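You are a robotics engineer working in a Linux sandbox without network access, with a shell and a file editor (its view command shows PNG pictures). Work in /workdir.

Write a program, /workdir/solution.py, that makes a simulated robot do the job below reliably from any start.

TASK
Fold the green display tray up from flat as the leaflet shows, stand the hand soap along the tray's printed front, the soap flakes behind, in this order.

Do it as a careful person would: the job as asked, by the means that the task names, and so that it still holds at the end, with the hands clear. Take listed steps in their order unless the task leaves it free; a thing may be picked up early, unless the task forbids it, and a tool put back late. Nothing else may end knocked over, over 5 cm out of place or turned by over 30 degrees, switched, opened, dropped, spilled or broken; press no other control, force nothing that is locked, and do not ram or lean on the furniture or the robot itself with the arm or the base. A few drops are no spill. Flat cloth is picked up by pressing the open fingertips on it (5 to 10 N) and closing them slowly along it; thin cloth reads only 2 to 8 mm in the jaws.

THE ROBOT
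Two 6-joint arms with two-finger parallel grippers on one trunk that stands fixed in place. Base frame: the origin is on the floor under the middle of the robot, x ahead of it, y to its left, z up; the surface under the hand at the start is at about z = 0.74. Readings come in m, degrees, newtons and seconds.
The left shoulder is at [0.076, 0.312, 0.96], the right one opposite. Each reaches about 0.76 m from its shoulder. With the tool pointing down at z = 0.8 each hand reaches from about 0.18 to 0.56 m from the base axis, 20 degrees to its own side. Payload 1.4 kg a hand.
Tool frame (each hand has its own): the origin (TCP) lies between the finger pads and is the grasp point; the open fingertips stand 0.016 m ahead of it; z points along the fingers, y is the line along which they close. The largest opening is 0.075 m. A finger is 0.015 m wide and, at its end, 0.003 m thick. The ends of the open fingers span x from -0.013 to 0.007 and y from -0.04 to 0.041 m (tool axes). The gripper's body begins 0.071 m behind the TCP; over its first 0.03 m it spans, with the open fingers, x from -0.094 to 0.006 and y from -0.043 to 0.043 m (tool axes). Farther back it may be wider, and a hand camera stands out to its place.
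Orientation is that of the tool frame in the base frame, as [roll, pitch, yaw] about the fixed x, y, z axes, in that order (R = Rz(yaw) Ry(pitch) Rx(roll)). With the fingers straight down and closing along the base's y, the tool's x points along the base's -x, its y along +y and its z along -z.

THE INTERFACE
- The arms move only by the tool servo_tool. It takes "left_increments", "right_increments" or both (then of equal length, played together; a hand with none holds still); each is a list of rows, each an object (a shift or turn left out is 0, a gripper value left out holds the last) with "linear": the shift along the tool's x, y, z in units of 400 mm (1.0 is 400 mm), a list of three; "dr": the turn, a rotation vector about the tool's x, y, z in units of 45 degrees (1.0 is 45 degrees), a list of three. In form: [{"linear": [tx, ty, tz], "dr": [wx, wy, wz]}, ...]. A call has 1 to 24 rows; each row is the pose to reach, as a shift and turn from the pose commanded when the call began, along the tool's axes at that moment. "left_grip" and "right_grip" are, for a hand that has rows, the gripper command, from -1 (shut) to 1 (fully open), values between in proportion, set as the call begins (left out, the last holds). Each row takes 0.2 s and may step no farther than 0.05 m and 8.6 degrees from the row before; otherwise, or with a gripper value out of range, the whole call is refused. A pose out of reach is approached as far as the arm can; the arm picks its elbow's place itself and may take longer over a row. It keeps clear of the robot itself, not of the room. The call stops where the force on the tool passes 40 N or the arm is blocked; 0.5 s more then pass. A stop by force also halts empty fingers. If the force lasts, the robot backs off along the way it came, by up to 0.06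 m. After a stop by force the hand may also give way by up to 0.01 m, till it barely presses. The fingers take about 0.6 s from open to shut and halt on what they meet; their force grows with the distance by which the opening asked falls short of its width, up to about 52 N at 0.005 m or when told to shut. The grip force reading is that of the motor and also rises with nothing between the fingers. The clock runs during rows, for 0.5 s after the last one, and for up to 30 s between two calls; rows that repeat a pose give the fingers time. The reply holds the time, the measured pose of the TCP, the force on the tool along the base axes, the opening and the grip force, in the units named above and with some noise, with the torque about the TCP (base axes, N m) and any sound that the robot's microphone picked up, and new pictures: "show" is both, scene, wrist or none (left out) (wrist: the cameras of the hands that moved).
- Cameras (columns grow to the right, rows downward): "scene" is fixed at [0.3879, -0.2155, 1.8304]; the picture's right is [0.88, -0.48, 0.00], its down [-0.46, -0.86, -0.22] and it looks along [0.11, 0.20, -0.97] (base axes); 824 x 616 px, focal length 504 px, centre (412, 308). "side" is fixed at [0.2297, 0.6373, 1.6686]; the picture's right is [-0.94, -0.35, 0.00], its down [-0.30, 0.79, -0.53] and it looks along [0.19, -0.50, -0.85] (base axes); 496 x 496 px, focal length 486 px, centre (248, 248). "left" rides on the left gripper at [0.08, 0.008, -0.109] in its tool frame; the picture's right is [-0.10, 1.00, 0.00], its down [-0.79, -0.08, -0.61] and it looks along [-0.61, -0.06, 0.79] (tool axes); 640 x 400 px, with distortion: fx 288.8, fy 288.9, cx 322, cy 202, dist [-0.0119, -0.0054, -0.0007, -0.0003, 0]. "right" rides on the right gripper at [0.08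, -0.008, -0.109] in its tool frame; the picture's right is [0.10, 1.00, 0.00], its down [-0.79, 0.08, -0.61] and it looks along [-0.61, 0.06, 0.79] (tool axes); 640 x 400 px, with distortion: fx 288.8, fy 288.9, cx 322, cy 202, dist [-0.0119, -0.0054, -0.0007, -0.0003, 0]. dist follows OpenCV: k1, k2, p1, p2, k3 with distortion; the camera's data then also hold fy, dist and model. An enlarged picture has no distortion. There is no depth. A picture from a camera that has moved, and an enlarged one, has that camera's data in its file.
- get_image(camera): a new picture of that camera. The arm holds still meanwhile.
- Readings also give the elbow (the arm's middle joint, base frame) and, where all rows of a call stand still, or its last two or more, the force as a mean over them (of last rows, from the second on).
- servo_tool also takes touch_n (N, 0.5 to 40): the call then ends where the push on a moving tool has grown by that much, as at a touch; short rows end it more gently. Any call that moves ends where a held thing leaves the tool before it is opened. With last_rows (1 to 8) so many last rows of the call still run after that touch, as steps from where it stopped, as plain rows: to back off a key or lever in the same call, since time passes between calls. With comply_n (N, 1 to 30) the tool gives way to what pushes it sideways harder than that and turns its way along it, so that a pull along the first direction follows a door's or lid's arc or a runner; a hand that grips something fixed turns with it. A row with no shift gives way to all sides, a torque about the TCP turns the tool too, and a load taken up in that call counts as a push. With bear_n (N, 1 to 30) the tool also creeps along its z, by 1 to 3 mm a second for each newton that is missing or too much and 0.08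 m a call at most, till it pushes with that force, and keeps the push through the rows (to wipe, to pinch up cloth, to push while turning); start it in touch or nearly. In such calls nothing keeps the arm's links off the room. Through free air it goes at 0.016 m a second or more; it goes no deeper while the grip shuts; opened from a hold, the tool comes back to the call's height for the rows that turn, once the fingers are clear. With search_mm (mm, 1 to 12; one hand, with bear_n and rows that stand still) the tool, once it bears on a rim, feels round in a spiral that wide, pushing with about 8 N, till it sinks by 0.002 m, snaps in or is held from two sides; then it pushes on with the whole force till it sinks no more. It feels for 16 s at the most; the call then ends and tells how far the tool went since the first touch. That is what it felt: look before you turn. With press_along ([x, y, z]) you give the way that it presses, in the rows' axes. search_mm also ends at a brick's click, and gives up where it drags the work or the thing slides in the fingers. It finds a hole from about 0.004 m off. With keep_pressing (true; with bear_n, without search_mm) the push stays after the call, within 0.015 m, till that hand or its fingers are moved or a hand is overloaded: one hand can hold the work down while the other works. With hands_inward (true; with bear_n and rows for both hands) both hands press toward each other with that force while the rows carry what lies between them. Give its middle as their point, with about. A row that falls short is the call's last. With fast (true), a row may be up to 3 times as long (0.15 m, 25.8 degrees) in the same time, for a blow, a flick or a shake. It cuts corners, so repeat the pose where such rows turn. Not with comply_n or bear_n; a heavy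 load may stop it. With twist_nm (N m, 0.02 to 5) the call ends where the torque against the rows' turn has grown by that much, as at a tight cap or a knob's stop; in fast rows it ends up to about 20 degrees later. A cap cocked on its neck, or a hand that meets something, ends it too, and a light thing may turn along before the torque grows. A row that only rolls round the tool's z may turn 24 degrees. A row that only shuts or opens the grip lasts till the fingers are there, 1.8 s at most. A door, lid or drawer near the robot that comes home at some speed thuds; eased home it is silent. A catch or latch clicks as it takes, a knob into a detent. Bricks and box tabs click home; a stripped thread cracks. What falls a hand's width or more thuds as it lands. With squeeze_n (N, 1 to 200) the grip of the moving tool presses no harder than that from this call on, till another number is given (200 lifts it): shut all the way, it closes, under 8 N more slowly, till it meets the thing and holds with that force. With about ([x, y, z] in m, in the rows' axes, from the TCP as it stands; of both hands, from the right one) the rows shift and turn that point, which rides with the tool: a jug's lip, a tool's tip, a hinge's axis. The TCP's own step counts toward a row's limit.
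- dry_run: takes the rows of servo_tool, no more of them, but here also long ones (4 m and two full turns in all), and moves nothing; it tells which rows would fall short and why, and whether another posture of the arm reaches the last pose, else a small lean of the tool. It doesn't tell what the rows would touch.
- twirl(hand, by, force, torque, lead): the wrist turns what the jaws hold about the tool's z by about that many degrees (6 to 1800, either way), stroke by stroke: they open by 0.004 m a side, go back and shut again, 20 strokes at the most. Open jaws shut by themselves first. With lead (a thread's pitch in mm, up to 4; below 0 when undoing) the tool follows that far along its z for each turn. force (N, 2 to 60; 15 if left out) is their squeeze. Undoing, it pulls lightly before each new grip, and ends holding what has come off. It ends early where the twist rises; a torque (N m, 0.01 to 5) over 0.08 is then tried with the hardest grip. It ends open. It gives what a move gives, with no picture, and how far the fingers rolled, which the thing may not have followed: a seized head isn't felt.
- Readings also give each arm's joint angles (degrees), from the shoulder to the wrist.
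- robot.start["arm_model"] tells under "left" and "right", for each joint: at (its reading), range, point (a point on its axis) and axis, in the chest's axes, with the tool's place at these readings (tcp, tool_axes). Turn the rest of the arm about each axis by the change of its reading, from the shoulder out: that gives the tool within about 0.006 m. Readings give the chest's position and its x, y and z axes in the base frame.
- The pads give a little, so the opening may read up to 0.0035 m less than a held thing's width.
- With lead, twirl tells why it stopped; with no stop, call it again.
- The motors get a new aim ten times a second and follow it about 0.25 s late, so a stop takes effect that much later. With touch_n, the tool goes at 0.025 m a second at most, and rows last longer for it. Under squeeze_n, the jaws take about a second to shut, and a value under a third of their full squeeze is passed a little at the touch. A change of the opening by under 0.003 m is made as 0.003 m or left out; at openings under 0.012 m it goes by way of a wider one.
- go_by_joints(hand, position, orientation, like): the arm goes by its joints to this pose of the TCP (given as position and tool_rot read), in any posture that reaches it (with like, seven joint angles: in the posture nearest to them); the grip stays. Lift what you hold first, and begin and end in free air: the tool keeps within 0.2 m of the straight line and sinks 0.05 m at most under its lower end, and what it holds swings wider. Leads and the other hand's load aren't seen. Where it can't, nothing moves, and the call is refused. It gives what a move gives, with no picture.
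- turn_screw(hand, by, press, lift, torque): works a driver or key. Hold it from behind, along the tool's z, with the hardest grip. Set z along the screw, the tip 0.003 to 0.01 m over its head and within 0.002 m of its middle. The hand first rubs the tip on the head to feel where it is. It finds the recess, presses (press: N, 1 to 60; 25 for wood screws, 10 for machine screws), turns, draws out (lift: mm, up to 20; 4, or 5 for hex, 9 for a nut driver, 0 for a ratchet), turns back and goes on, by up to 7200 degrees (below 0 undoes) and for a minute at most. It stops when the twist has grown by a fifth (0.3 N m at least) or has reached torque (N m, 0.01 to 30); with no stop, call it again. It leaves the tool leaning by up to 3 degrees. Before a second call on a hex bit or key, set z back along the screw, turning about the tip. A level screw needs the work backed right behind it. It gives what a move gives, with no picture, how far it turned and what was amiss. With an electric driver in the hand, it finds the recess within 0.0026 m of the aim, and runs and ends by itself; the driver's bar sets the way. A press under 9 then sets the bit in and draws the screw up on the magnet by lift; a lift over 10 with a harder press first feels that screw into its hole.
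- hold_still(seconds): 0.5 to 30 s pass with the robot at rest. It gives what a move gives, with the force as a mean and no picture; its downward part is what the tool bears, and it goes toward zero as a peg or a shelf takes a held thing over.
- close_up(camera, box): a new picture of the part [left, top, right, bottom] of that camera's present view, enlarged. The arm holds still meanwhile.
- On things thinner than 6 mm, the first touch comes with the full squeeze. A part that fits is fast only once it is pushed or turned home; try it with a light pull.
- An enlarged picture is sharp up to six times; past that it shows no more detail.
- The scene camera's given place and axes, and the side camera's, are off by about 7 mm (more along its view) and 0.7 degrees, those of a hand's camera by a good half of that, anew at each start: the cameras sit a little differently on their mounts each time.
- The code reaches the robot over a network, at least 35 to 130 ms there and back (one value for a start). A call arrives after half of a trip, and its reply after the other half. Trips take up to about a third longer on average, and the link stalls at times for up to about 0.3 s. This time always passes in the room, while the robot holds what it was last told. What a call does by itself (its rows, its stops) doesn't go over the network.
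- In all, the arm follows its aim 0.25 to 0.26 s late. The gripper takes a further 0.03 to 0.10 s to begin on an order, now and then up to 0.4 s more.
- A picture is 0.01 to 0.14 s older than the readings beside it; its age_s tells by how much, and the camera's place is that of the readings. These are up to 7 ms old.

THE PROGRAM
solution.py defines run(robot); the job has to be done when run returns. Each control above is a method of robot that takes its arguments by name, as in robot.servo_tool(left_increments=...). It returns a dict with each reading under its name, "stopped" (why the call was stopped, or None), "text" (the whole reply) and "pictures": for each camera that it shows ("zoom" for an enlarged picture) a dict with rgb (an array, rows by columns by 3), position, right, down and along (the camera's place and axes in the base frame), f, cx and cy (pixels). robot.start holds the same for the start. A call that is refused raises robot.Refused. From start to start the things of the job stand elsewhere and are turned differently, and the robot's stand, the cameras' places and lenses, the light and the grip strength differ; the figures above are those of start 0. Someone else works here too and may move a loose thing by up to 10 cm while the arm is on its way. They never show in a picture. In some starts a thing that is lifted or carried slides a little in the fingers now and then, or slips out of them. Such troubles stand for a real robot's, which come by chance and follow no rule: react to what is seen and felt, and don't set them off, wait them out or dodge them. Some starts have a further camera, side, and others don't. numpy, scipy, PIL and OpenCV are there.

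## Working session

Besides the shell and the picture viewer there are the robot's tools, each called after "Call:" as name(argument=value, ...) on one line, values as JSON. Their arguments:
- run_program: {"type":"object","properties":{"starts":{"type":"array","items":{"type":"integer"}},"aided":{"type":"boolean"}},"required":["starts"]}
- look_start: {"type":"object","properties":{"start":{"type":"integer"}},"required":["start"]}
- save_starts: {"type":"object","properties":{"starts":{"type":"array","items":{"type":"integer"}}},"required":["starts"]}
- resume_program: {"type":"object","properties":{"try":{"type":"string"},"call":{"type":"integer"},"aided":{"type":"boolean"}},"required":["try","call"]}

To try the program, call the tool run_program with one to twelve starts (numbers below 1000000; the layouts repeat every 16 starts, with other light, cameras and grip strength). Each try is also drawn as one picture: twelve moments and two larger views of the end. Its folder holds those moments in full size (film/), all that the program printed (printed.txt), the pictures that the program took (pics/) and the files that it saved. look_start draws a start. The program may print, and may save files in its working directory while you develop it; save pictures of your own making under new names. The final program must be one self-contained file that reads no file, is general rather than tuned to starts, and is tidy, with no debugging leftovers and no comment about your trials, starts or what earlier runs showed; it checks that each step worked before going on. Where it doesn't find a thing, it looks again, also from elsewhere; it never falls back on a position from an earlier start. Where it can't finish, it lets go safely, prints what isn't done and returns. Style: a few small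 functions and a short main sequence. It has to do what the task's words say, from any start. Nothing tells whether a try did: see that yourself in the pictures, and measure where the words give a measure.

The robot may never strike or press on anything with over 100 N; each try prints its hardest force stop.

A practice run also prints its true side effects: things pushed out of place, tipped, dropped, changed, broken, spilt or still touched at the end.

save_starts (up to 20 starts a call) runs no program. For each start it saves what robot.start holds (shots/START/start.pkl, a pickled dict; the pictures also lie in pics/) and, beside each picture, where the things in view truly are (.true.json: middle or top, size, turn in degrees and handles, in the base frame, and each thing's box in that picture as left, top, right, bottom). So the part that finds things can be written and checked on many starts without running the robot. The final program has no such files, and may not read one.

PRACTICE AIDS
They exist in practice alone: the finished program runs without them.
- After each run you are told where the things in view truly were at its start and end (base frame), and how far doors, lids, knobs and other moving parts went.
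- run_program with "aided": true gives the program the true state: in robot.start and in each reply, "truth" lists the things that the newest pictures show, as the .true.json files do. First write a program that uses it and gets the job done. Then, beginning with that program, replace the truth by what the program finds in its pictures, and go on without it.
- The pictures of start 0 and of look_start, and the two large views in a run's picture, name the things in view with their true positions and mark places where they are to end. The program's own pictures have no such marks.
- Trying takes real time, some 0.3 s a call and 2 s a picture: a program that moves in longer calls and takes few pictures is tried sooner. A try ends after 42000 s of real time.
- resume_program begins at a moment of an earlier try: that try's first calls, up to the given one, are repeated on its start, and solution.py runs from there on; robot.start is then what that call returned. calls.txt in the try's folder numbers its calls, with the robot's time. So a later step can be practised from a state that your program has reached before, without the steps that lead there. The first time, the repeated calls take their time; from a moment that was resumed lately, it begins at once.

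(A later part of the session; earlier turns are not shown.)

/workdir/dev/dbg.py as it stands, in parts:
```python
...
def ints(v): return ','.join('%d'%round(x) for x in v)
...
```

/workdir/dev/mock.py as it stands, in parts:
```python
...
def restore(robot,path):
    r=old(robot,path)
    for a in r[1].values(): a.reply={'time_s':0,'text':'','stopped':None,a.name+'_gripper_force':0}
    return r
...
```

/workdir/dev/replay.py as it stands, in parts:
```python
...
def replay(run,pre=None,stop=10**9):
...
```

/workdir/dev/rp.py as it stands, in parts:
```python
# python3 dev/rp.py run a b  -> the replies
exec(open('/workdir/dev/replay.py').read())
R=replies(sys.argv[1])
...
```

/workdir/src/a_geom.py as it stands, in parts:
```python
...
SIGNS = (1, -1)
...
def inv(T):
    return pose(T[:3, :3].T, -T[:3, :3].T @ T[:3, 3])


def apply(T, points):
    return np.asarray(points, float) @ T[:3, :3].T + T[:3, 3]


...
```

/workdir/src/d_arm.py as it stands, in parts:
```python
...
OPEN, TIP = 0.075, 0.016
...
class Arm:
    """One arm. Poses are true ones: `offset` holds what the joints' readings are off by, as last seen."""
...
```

```bash
cd /workdir && tail -22 runs/051_start9/printed.txt | cut -c1-220; sed -n 7,22p runs/045_start9/printed.txt | cut -c1-200; cat dev/x13.py | head -40
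```

```text
ears [0.38, -0.006] -91.0 BW=86 FW=83 LBE=89 LFE=85
ears [0.38, -0.006] -92.0 BW=84 FW=83 LBE=89 LFE=85 RBE=86 RFE=88
 [0.38, -0.006] -92.0 BW=84 FW=83 LBE=89 LFE=85 RBE=86 RFE=88
CHECKPOINT ears 292
  top [  -6. -158.   -2.] [  -6. -209.   25.] w 57.0 F[-5. -4. 17.]  [0.38, -0.006] -92.0 BW=84 FW=83 LBE=89 LFE=85 RBE=86 RFE=88 RIW=27 RWT=7
  rest [   1. -151.   18.] [   0. -226.   15.] w 74.9 F[-0.  0. -4.]  [0.38, -0.006] -92.0 BW=84 FW=83 LBE=89 LFE=85 RBE=86 RFE=88 RIW=10
  top [  -6. -163.   -1.] [  -6. -208.   23.] w 51.2 F[-4. -4. 16.]  [0.38, -0.006] -92.0 BW=84 FW=83 LBE=89 LFE=85 RBE=86 RFE=88 RIW=37 RWT=7
  rest [  -2. -152.   17.] [  -2. -227.   15.] w 74.9 F[-1.  0. -2.]  [0.38, -0.006] -92.0 BW=84 FW=83 LBE=89 LFE=85 RBE=86 RFE=88 RIW=17
CHECKPOINT stroked 324
  under [ -11. -205.    1.] [ -11. -205.    1.] w 0.0 F[ 4. -7. -4.]  [0.38, -0.006] -92.0 BW=84 FW=83 LBE=89 LFE=85 RBE=86 RFE=88 RIW=23 RWT=4
  up [ -12. -116.   89.] [ -12. -116.   89.] w 0.0 F[ 2. -2. -3.]  [0.38, -0.006] -92.0 BW=84 FW=83 LBE=89 LFE=85 RBE=87 RFE=88 RIW=28 ROW=73 RWT=8
  over [-12. -77.  80.] [ -11. -119.   63.] w 45.4 F[-5. -2.  4.]  [0.38, -0.006] -92.0 BW=84 FW=83 LBE=89 LFE=85 RBE=90 RFE=90 RIW=41 ROW=90 RWT=14
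  level [-12. -75.  48.] [ -12. -120.   40.] w 45.4 F[-6. -2.  2.]  [0.38, -0.006] -92.0 BW=84 FW=83 LBE=89 LFE=85 RBE=89 RFE=89 RIW=101 ROW=86 RWT=13
  down [-13. -80.  33.] [ -13. -120.   35.] w 40.3 F[-6. -3.  3.]  [0.38, -0.006] -92.0 BW=84 FW=83 LBE=89 LFE=85 RBE=89 RFE=89 RIW=123 ROW=87 RWT=12
  lower [-11. -81.  22.] [ -11. -116.   23.] w 34.6 F[0. 1. 5.]  [0.38, -0.006] -92.0 BW=84 FW=83 LBE=89 LFE=85 RBE=90 RFE=90 RIW=135 ROW=90 RWT=10
  low [-11. -87.  21.] [ -11. -110.   21.] w 23.0 F[-0.  2.  9.]  [0.38, -0.006] -92.0 BW=84 FW=83 LBE=89 LFE=85 RBE=90 RFE=90 RIW=132 ROW=90 RWT=22
  pinched [ -10. -101.   21.] [ -10. -109.   21.] w 8.3 F[ 4.  3. -0.]  [0.38, -0.007] -92.0 BW=84 FW=84 LBE=89 LFE=85 RBE=90 RFE=90 RIW=123 ROW=91 RWT=57
  pressed [ -10. -101.   19.] [ -10. -109.   19.] w 8.3 F[ 5.  3. 12.]  [0.38, -0.007] -92.0 BW=84 FW=84 LBE=89 LFE=85 RBE=90 RFE=90 RIW=122 ROW=90 RWT=58
  open [-11. -89.  14.] [ -11. -120.   14.] w 30.4 F[-2.  0. -3.]  [0.38, -0.007] -92.0 BW=84 FW=84 LBE=89 LFE=85 RBE=90 RFE=90 RIW=119 ROW=90 RWT=45
  free [-11. -91.  88.] [ -11. -121.   89.] w 30.1 F[-0.  1. -3.]  [0.38, -0.007] -92.0 BW=84 FW=83 LBE=89 LFE=85 RBE=86 RFE=88 RIW=73 ROW=52 RWT=29
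 [0.38, -0.007] -92.0 LBE=89 LFE=85 RBE=86 RFE=88 RIW=73 ROW=52 RWT=29
CHECKPOINT end 375
  sq [  -6. -152.   -2.] [  -6. -219.   -4.] w 66.6 F[-0. -2. 18.]  [0.372, -0.002] -92.0 BW=68 FW=65 LBE=88 LFE=91 RBE=89 RFE=90 RIW=8
  top [  -7. -160.   -1.] [  -6. -207.   24.] w 53.4 F[-2. -3. 16.]  [0.372, -0.002] -92.0 BW=68 FW=65 LBE=88 LFE=91 RBE=91 RFE=90 RIW=30 RWT=13
  rest [  -3. -152.   15.] [  -4. -227.   13.] w 74.9 F[ 0.  1. -3.]  [0.372, -0.002] -92.0 BW=68 FW=65 LBE=88 LFE=91 RBE=89 RFE=90 RIW=10
CHECKPOINT stroked 368
  under [ -12. -215.   -2.] [ -12. -215.   -2.] w 0.0 F[  2. -11.  -3.]  [0.372, -0.002] -92.0 BW=68 FW=65 LBE=88 LFE=91 RBE=89 RFE=90 RIW=10
  up [ -14. -117.   86.] [ -14. -117.   86.] w 0.0 F[ 2. -2. -3.]  [0.372, -0.002] -92.0 BW=68 FW=65 LBE=88 LFE=91 RBE=89 RFE=90 RIW=19 ROW=75 RWT=10
  over [-15. -72.  67.] [ -15. -114.   49.] w 45.4 F[-6. -2.  5.]  [0.372, -0.002] -92.0 BW=68 FW=65 LBE=88 LFE=91 RBE=117 RFE=112 RIW=31 ROW=99 RWT=28
  down [-16. -70.  57.] [ -16. -114.   46.] w 45.4 F[-5. -6. 11.]  [0.372, -0.002] -92.0 BW=67 FW=65 LBE=88 LFE=91 RBE=120 RFE=113 RIW=65 ROW=100 RWT=16
  lower [-16. -71.  54.] [ -15. -105.   51.] w 34.6 F[-4. -3. 19.]  [0.372, -0.002] -92.0 BW=66 FW=66 LBE=88 LFE=91 RBE=117 RFE=112 RIW=73 ROW=100 RWT=13
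  low [-15. -73.  53.] [-15. -99.  51.] w 25.9 F[-1. -1. 23.]  [0.372, -0.002] -92.0 BW=66 FW=66 LBE=88 LFE=91 RBE=116 RFE=112 RIW=78 ROW=99 RWT=10
  pinched [-13. -92.  56.] [-13. -92.  56.] w 0.0 F[ 3.  1. 18.]  [0.372, -0.002] -92.0 BW=65 FW=66 LBE=88 LFE=91 RBE=120 RFE=118 RIW=55 ROW=101 RWT=23
stop right None ["ow 1 (row 1: the arm can't take that pose from this posture; short by 0.0 m and 5.0 degrees)"]
  open [-15. -81.  60.] [ -15. -111.   59.] w 29.8 F[ 0. -1.  2.]  [0.372, -0.002] -92.0 BW=65 FW=65 LBE=88 LFE=91 RBE=125 RFE=125 RIW=51 ROW=102 RWT=19
  free [-11. -90.  89.] [ -11. -120.   87.] w 30.1 F[ 1.  0. -4.]  [0.372, -0.002] -92.0 BW=65 FW=65 LBE=88 LFE=91 RBE=89 RFE=90 RIW=44 ROW=80 RWT=12
 [0.372, -0.002] -92.0 BW=65 FW=65 LBE=88 LFE=91 RBE=89 RFE=90 RIW=40 ROW=58 RWT=11
CHECKPOINT end 413
def run(robot):
    robot,arms,tray=restore(robot,'039_start9/walls')
    a=arms['right']; c=a.side
    for k,s in enumerate((-1,-1,1)):
        way=c*s; name=('wall',s)
        def hinge(T=None,u=0.06): return (tray.T if T is None else T)@pose(np.c_[s*X,s*Y,Z],(s*HALF_WIDTH,u*c,CARD))
        H=hinge(); show=shower(robot,a,H,way,tray); th=tray.angles[name]
        if k==0: trav(a,astride(H,way,0.02,0.12,-15))
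        grip_wall(a,H,way,th,-15)
        r=apply(inv(H)@a.T,TIP*Z)[2]/cosd(15); print('r',r)
        H=hinge(on_table(0.37,0.0,-28)); show=shower(robot,a,H,way,tray)
        roll_wall(a,H,way,r,-15,48,lambda t: t=='carried' or show(t),(lambda top:(robot.hold_still(seconds=12),show('dwelt'))) if k==0 else lambda top:press_wall(a,H,way,r,top,show)); let_go(a)
        cheat(robot,tray,'rest',('scene',a.name))
    home(a); cheat(robot,tray,'',('scene','side')); checkpoint(robot,'upright',arms,tray)
```

```bash
cd /workdir && cat > dev/tips.py <<'EOF'
# python3 dev/tips.py run pre a b : fingertips in the tray frame at each call
exec(open('/workdir/dev/replay.py').read())
run_,pre,a_,b_=sys.argv[1],*map(int,sys.argv[2:5])
_read=Arm.read
def read(self,reply):
    _read(self,reply)
    n=WORLD.robot.n
    if a_<=n<=b_:
        P=inv(WORLD.tray.T)@self.T; Q=inv(WORLD.tray.T)@self.target
        f=lambda P,w:' '.join('['+ints(1000*apply(P,(0,s*w/2,TIP)))+']' for s in SIGNS)
        print('   ',n,self.name[0],f(P,self.width),'w %.1f'%(1000*self.width),'lag',ints(1000*self.lag),'z',ints(np.degrees(np.arcsin(P[:2,2]))),'/',ints(np.degrees(np.arcsin(Q[:2,2]))),'F',ints(self.force),'g %.0f'%reply[self.name+'_gripper_force'])
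Arm.read=read
replay(run_,pre,b_)
EOF
python3 dev/tips.py 062_start9 535 549 632 2>&1 | grep -v "^    5[568][089] \|^    6[01][01] "| cut -c1-150; ls runs/062_start9/pre*
```

```text
Traceback (most recent call last):
  File "/workdir/dev/tips.py", line 13, in <module>
    replay(run_,pre,b_)
    ~~~~~~^^^^^^^^^^^^^
  File "<string>", line 34, in replay
  File "<string>", line 68, in restore
FileNotFoundError: [Errno 2] No such file or directory: '/workdir/runs/062_start9/pre535.pkl'
runs/062_start9/pre124.pkl
runs/062_start9/pre142.pkl
runs/062_start9/pre159.pkl
runs/062_start9/pre176.pkl
runs/062_start9/pre199.pkl
runs/062_start9/pre216.pkl
runs/062_start9/pre233.pkl
runs/062_start9/pre251.pkl
runs/062_start9/pre274.pkl
runs/062_start9/pre285.pkl
runs/062_start9/pre304.pkl
runs/062_start9/pre334.pkl
runs/062_start9/pre349.pkl
runs/062_start9/pre365.pkl
runs/062_start9/pre37.pkl
runs/062_start9/pre381.pkl
runs/062_start9/pre415.pkl
runs/062_start9/pre435.pkl
runs/062_start9/pre453.pkl
runs/062_start9/pre478.pkl
runs/062_start9/pre498.pkl
runs/062_start9/pre522.pkl
runs/062_start9/pre539.pkl
runs/062_start9/pre557.pkl
runs/062_start9/pre579.pkl
runs/062_start9/pre600.pkl
runs/062_start9/pre634.pkl
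runs/062_start9/pre639.pkl
```

```bash
cd /workdir && python3 dev/tips.py 062_start9 539 549 632 2>&1 | grep -v "^    5[568][089] \|^    6[01][01] \|^    5[468][0-7] [lr] .*w 74.9 lag"| cut -c1-130
```

```text
[539] 0s 0.379,0.003,0 err 2,-4,-0.7 W+83/0 W-82/0 E++87/87 E-+86/86 E+-96/100 E--87/86
== roll the left end over
    549 l [-5,218,74] [-5,143,74] w 74.9 lag -2,-1,-1 z 0,0 / 0,0 F 0,1,2 g 0
  pk 550 l 0.94 tip 1,-1,1 T 0,-2,0
    551 l [-4,226,13] [-4,151,15] w 74.9 lag -1,1,0 z 0,-2 / 0,-2 F -1,-1,2 g 0
    552 l [-5,228,-5] [-4,153,-2] w 74.9 lag -2,2,-5 z 0,-2 / 0,-2 F -1,-1,19 g 0
    553 l [-5,220,-5] [-5,153,-2] w 66.9 lag -2,4,-5 z -1,-2 / 0,-2 F -2,5,18 g 11
    554 l [-6,201,20] [-6,158,-2] w 48.3 lag -3,0,-8 z -1,26 / 0,27 F -1,4,18 g 0
    556 l [-4,230,10] [-3,157,-1] w 74.6 lag -1,6,-4 z 0,8 / 0,8 F 5,0,10 g 0
    557 l [3,227,17] [3,152,20] w 74.9 lag 6,1,5 z 1,-3 / 0,-2 F 2,-1,-2 g 0
    561 r [-74,-222,234] [0,-236,234] w 74.6 lag 2,-1,4 z 5,24 / 4,24 F 6,0,3 g 0
[557] 1s 0.383,0.001,1 err 3,-5,-0.1 W+83/83 W-82/82 E++87/88 E-+86/86 I+7/3 E+-96/100 E--87/86
== roll the left end over
    565 r [-154,-545,223] [-211,-592,219] w 74.6 lag 66,37,2 z 3,1 / 0,0 F -3,6,-3 g 0
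    566 r [-216,-595,219] [-288,-612,219] w 74.6 lag -2,1,-1 z -1,1 / 0,0 F -2,8,-3 g 0
  pk 569 l 0.93 tip 2,-1,1 T 0,-1,0
    570 l [-3,227,11] [-2,152,14] w 74.9 lag 0,2,-2 z 0,-2 / 0,-2 F 0,-1,2 g 0
    571 l [-6,226,10] [-6,151,13] w 74.9 lag -3,0,-2 z 0,-2 / 0,-2 F -2,1,2 g 0
    572 l [-5,226,10] [-5,151,13] w 74.9 lag -2,1,-2 z 0,-2 / 0,-2 F -4,1,1 g 0
    573 l [-4,226,11] [-4,151,14] w 74.9 lag -1,1,-1 z 0,-2 / 0,-2 F -4,2,0 g 0
    574 l [-4,228,-5] [-4,153,-3] w 74.9 lag -1,3,-5 z 0,-1 / 0,-2 F 1,1,18 g 0
    575 l [-4,220,-5] [-4,154,-3] w 66.6 lag -1,4,-6 z 0,-2 / 0,-2 F -2,4,17 g 0
    576 l [-4,195,16] [-4,158,-3] w 41.9 lag -1,-2,-11 z -1,26 / 0,27 F -2,2,13 g 0
    578 l [-9,233,10] [-9,159,-2] w 74.6 lag -6,8,-4 z -1,9 / 0,8 F 4,0,9 g 0
    579 l [1,226,18] [1,151,20] w 74.9 lag 4,0,5 z 1,-2 / 0,-2 F 2,-1,-3 g 0
    582 r [-60,-283,234] [-1,-328,229] w 74.6 lag 11,-77,1 z 9,18 / 4,24 F 7,0,2 g 0
    583 r [-76,-221,233] [-3,-235,234] w 74.6 lag 1,0,3 z 5,24 / 4,24 F 6,-1,3 g 0
[579] 2s 0.383,-0.002,1 err 2,-5,0.0 W+82/82 W-82/82 E++87/87 E-+86/86 O+-4/-0 I+11/4 E+-96/100 E--87/86
== roll the left end over
    587 r [-156,-541,222] [-213,-589,218] w 74.6 lag 67,37,0 z 3,1 / 0,0 F -3,6,-4 g 0
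    590 l [-2,218,76] [-2,143,76] w 74.9 lag 1,0,1 z 0,0 / 0,0 F 0,0,2 g 0
  pk 591 l 0.93 tip 1,-1,1 T 0,0,0
    592 l [-2,226,14] [-2,151,17] w 74.9 lag 1,1,2 z 0,-2 / 0,-2 F -1,1,2 g 0
    593 l [-1,223,14] [-1,149,17] w 74.9 lag 2,-2,2 z 1,-2 / 0,-2 F -1,0,2 g 0
    594 l [-2,226,13] [-2,151,16] w 74.9 lag 1,0,1 z 0,-2 / 0,-2 F 0,-1,3 g 0
    595 l [-6,227,-5] [-5,152,-3] w 74.9 lag -3,2,-6 z -1,-2 / 0,-2 F 2,0,19 g 0
    596 l [-6,219,-5] [-6,153,-3] w 66.6 lag -4,3,-6 z -1,-2 / 0,-2 F -2,4,18 g 11
    597 l [-7,205,22] [-6,158,-2] w 52.8 lag -3,3,-7 z -2,27 / 0,27 F -2,3,17 g 2
    599 l [-6,233,11] [-5,160,-1] w 74.6 lag -3,9,-3 z 0,9 / 0,8 F 5,0,9 g 0
    602 l [3,219,232] [-71,208,231] w 74.9 lag 0,-1,7 z 5,-24 / 4,-24 F 5,-2,1 g 0
    603 r [-61,-285,235] [-1,-329,230] w 74.6 lag 12,-79,2 z 9,18 / 5,24 F 6,-1,3 g 0
    604 r [-77,-221,236] [-4,-235,236] w 74.6 lag 1,0,6 z 5,24 / 5,24 F 4,1,1 g 0
[600] 4s 0.384,-0.005,1 err 2,-5,0.2 W+82/82 W-82/82 E++87/88 E-+85/86 O+-4/-0 I+18/8 E+-96/99 E--87/86
== roll the left end over
    608 l [-95,545,218] [-76,473,226] w 74.9 lag 146,-106,3 z 8,-4 / 0,0 F -5,-4,-3 g 0
    609 l [-269,625,220] [-197,605,220] w 74.9 lag -3,-2,1 z 0,0 / 0,0 F -1,-7,-4 g 0
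  pk 612 r 0.79 tip 1,-1,1 T 3,0,0
    613 r [-20,-10,18] [-20,-10,18] w 0.0 lag 0,0,0 z 0,25 / 0,25 F 0,1,2 g 38
    614 r [-20,-13,-3] [-20,-13,-3] w 0.0 lag 0,-3,-6 z 0,24 / 0,25 F -1,-1,23 g 38
    615 l [-6,235,48] [-6,235,48] w 0.0 lag -5,-1,-2 z -1,-44 / 0,-44 F 1,0,2 g 38
  pk 616 l 0.93 tip 1,-1,1 T -1,1,1
    617 l [-4,236,30] [-4,236,30] w 0.0 lag -4,0,0 z 0,-44 / 0,-44 F 1,0,2 g 38
    618 l [-1,237,30] [-1,237,30] w 0.0 lag -1,1,0 z 0,-44 / 0,-44 F -5,-3,2 g 38
    619 l [1,217,8] [1,217,8] w 0.0 lag 1,6,4 z 0,-44 / 0,-44 F 4,4,-3 g 39
    620 l [27,110,77] [27,110,77] w 0.0 lag -1,-2,1 z 0,-65 / 0,-65 F -1,1,4 g 39
    621 l [18,93,47] [18,93,47] w 0.0 lag -10,-3,-11 z -1,-70 / 0,-72 F -3,1,18 g 39
    622 r [-19,-11,72] [-19,-11,72] w 0.0 lag 1,0,-1 z 0,25 / 0,25 F -1,1,-4 g 39
    623 r [-20,119,82] [-20,74,82] w 45.1 lag 0,0,2 z 35,0 / 35,0 F -4,-8,1 g 0
    624 r [-25,107,9] [-25,62,11] w 45.1 lag -5,-9,-12 z 33,-2 / 35,0 F 1,1,3 g 0
    625 l [17,93,41] [17,93,41] w 0.0 lag -11,-3,-17 z -1,-70 / 0,-72 F 0,2,9 g 38
    626 r [-23,109,8] [-23,81,8] w 28.2 lag -3,-3,-6 z 34,-1 / 35,0 F -3,-7,3 g 0
    627 r [-23,106,7] [-23,88,8] w 18.2 lag -3,-5,-5 z 34,-1 / 35,0 F -3,-8,4 g 0
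    628 l [17,93,40] [17,93,40] w 0.0 lag -11,-2,-18 z -1,-70 / 0,-72 F -4,0,16 g 39
    629 r [-22,106,8] [-22,91,9] w 15.0 lag -2,-4,-4 z 34,-1 / 35,0 F -2,-4,1 g 0
    630 r [-22,106,9] [-22,94,9] w 12.2 lag -2,-4,-3 z 34,-1 / 35,0 F -3,-8,2 g 0
    631 r [-22,102,9] [-22,100,9] w 2.2 lag -2,-5,-3 z 34,-1 / 35,0 F -3,-9,3 g 50
  lock 0.0022 0
    632 l [32,105,101] [32,105,101] w 0.0 lag 4,-4,11 z 1,-61 / 0,-60 F 0,-1,-3 g 38
stop 633
```

```bash
cd /workdir && python3 dev/tips.py 062_start9 124 135 274 2>&1 | grep -v "^    .* [lr] .*w 74.[69] lag"| cut -c1-130; python3 dev/tips.py 062_start9 37 50 56 | cut -c1-130 | tail -8;  python3 dev/tips.py 062_start9 453 463 476 | cut -c1-130 | tail -14
```

```text
[124] 0s 0.370,0.005,6 err 1,-5,-0.7
== raise the near wall
  pk 135 l 0.99 tip 1,1,1 T 0,-1,0
    138 l [-50,62,-2] [-118,62,-3] w 67.8 lag -6,1,-4 z 1,1 / 2,0 F -5,1,20 g 14
    139 l [-50,63,-1] [-112,63,20] w 65.0 lag -5,2,-4 z -19,1 / -18,0 F -6,1,18 g 9
[142] 1s 0.369,0.005,6 err 2,-4,-0.5 W-10/0
== raise the near wall
  pk 152 l 0.99 tip 1,1,0 T 0,-1,0
    155 l [-49,63,-1] [-117,63,-3] w 67.8 lag -6,2,-4 z 1,1 / 2,0 F -4,-1,18 g 13
    156 l [-57,64,-1] [-96,64,28] w 48.6 lag -5,3,-9 z -37,1 / -36,0 F -8,4,16 g 8
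    158 l [-57,62,0] [-130,63,13] w 74.2 lag -11,1,-2 z -10,0 / -8,0 F 1,-3,12 g 0
[159] 2s 0.375,0.004,6 err 1,-5,-0.1 W-20/10
== raise the near wall
  pk 169 l 0.99 tip 1,1,0 T 0,0,0
    172 l [-49,62,-2] [-115,62,-3] w 65.9 lag -4,2,-4 z 2,1 / 2,0 F -4,1,18 g 4
    173 l [-57,64,-2] [-92,64,29] w 46.4 lag -5,3,-10 z -41,1 / -40,0 F -9,3,17 g 13
[176] 4s 0.381,0.003,6 err 2,-5,-0.3 W-32/20
== raise the near wall
  pk 186 l 0.99 tip 1,1,0 T -1,-1,0
    187 l [-75,56,60] [-122,56,43] w 49.9 lag 0,-4,1 z 20,-1 / 20,0 F 3,-4,-2 g 0
    188 l [-74,58,60] [-121,58,42] w 49.9 lag 1,-2,1 z 20,0 / 20,0 F 4,-4,-2 g 0
    189 l [-73,61,59] [-120,61,42] w 49.9 lag 1,1,0 z 20,0 / 20,0 F 1,-2,-1 g 0
    190 l [-65,60,31] [-112,61,14] w 49.9 lag 0,1,0 z 20,0 / 20,0 F -2,0,2 g 0
    191 l [-81,61,21] [-102,61,14] w 22.1 lag 0,1,0 z 20,0 / 20,0 F 1,1,3 g 0
    192 l [-74,60,34] [-76,60,33] w 2.2 lag 16,2,16 z 26,1 / 20,0 F -1,1,11 g 50
    193 l [-69,62,36] [-71,62,35] w 2.2 lag 3,2,1 z 21,1 / 20,0 F 0,-1,0 g 50
    194 l [-65,58,37] [-67,58,36] w 2.2 lag 7,2,1 z 22,0 / 20,0 F -2,5,3 g 50
    195 l [-20,62,22] [-22,61,23] w 1.9 lag 12,9,-2 z -47,0 / -50,0 F 0,2,12 g 50
    197 l [-66,62,39] [-68,62,39] w 1.9 lag -4,0,2 z 2,0 / 3,0 F 4,-6,3 g 50
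    198 l [-43,64,40] [-92,65,38] w 49.6 lag -2,1,0 z 2,1 / 2,0 F 2,-5,-2 g 0
    199 l [-46,59,83] [-95,60,81] w 49.6 lag 0,-3,3 z 2,0 / 2,0 F 0,1,-2 g 0
[199] 5s 0.369,0.001,30 err 2,-4,-0.1 W-81/82
== raise the far wall
  pk 209 l 0.98 tip 0,0,1 T -1,-1,0
    212 l [112,59,-5] [45,59,-2] w 67.2 lag 1,-1,-5 z -3,-1 / -2,0 F 7,-2,15 g 14
    213 l [107,58,16] [45,59,-1] w 64.6 lag 1,-1,-5 z 15,-1 / 16,0 F 4,1,14 g 9
[216] 6s 0.370,0.002,30 err 2,-4,-0.1 W+8/0 W-81/82
== raise the far wall
  pk 226 l 0.98 tip 0,0,1 T -1,-1,0
    229 l [112,59,-5] [45,59,-2] w 66.9 lag 1,-1,-5 z -3,-1 / -2,0 F 6,-2,15 g 9
    230 l [93,58,24] [50,57,-1] w 49.6 lag 0,-3,-8 z 30,-1 / 32,0 F 4,1,12 g 0
[233] 8s 0.365,-0.003,31 err 2,-4,-0.4 W+15/8 W-80/81
== raise the far wall
  pk 243 l 0.97 tip 0,0,1 T -2,-1,0
    246 l [111,61,-5] [45,61,-2] w 65.6 lag 0,1,-5 z -3,-1 / -2,0 F 6,-2,13 g 7
    247 l [86,60,30] [51,59,-1] w 47.7 lag 1,0,-11 z 42,0 / 45,0 F 2,0,19 g 10
    248 l [85,59,31] [51,59,-1] w 47.7 lag 1,0,-10 z 43,0 / 45,0 F 4,0,19 g 11
    250 l [126,60,10] [53,60,-2] w 74.2 lag 6,3,-4 z 9,0 / 8,0 F -2,4,16 g 0
[251] 9s 0.361,-0.007,31 err 2,-4,0.0 W+27/16 W-80/81
== raise the far wall
  pk 261 l 0.97 tip 0,0,1 T -2,-1,0
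    262 l [126,60,39] [79,60,55] w 49.9 lag 2,1,1 z -19,0 / -20,0 F -10,4,1 g 0
    263 l [124,60,40] [77,60,57] w 49.9 lag 0,0,2 z -20,0 / -20,0 F 0,-1,2 g 0
    264 l [124,60,38] [77,61,55] w 49.9 lag 0,0,0 z -20,0 / -20,0 F 0,1,2 g 0
    265 l [114,61,9] [67,61,26] w 49.9 lag 0,1,0 z -20,0 / -20,0 F 1,0,3 g 0
    266 l [105,59,9] [81,59,18] w 25.0 lag 1,0,0 z -20,0 / -20,0 F -9,4,1 g 0
    267 l [82,59,30] [79,59,32] w 3.5 lag -9,-7,17 z -24,-1 / -20,0 F -3,1,8 g 50
    268 l [71,60,35] [69,60,35] w 2.2 lag -3,-2,0 z -22,-1 / -20,0 F 9,-2,4 g 50
    269 l [65,58,35] [63,58,35] w 2.2 lag -7,-7,0 z -22,-1 / -20,0 F -10,2,3 g 50
    270 l [27,57,24] [25,57,22] w 1.9 lag -7,-8,-2 z 48,-1 / 50,0 F -5,3,14 g 50
    272 l [68,58,38] [66,58,38] w 1.9 lag 4,0,1 z -2,0 / -3,0 F -6,4,4 g 51
    273 l [94,57,34] [43,57,35] w 50.6 lag 2,-1,-3 z -2,-1 / -2,0 F -1,0,0 g 0
    274 l [95,56,78] [44,56,79] w 50.6 lag 2,-2,1 z -2,-1 / -2,0 F 0,-1,-2 g 0
stop 275
    51 l [-41,451,57] [6,392,57] w 74.9 lag 0,1,0 z 0,0 / 0,0 F -1,1,3 g 0
    52 l [-33,441,56] [-1,401,56] w 51.8 lag 0,0,-1 z 0,0 / 0,0 F 0,1,4 g 15
  grip 90 0 0 0.0518
    53 l [-23,516,81] [7,474,81] w 51.8 lag -1,1,-1 z 0,0 / 0,0 F -4,-4,-1 g 15
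  pk 54 l 0.98 tip 0,0,0 s -1,0,2,0,0,0
    55 l [-23,515,56] [8,473,56] w 51.8 lag 0,1,0 z 0,0 / 0,0 F -1,0,1 g 16
    56 l [-27,521,56] [13,466,56] w 67.8 lag 0,0,-1 z 0,0 / 0,0 F 0,0,3 g 0
stop 57
    465 l [86,61,64] [35,61,64] w 50.6 lag 0,1,-2 z 0,0 / 0,0 F 7,-6,-1 g 0
    466 l [84,63,64] [33,63,64] w 50.6 lag -3,2,-2 z 0,1 / 0,0 F 0,-1,-3 g 0
    467 l [85,59,66] [35,59,66] w 50.6 lag 1,-1,0 z 0,0 / 0,0 F -1,-1,-2 g 0
    468 l [85,59,37] [35,59,37] w 50.6 lag 1,-1,1 z 0,0 / 0,0 F 0,0,3 g 0
    469 l [74,61,37] [63,60,37] w 11.5 lag 0,0,1 z 0,0 / 0,0 F -8,4,0 g 0
    470 l [68,61,39] [66,61,39] w 1.9 lag -2,0,3 z -1,0 / 0,0 F -6,3,2 g 50
    471 l [65,59,38] [63,59,38] w 1.9 lag 2,0,1 z 0,0 / 0,0 F 8,-3,4 g 50
    472 l [66,59,38] [64,59,38] w 1.9 lag 3,1,1 z 0,0 / 0,0 F 6,-2,2 g 50
    473 l [49,61,44] [43,61,35] w 11.2 lag 10,7,17 z 58,1 / 55,0 F 1,6,18 g 50
    475 l [32,69,12] [32,69,12] w 0.0 lag -31,-8,-25 z 43,1 / -3,0 F 0,0,1 g 38
STOP stopped in row 4 (left hand): the held thing left the tool; the commanded pose is now the measured one
    475 r [-466,-422,217] [-538,-403,217] w 74.6 lag -1,0,-3 z 0,0 / 0,0 F 0,0,0 g 0
    476 l [64,59,35] [64,59,35] w 0.0 lag 2,-1,-2 z -3,-1 / -3,0 F -7,4,2 g 38
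stop 477
```

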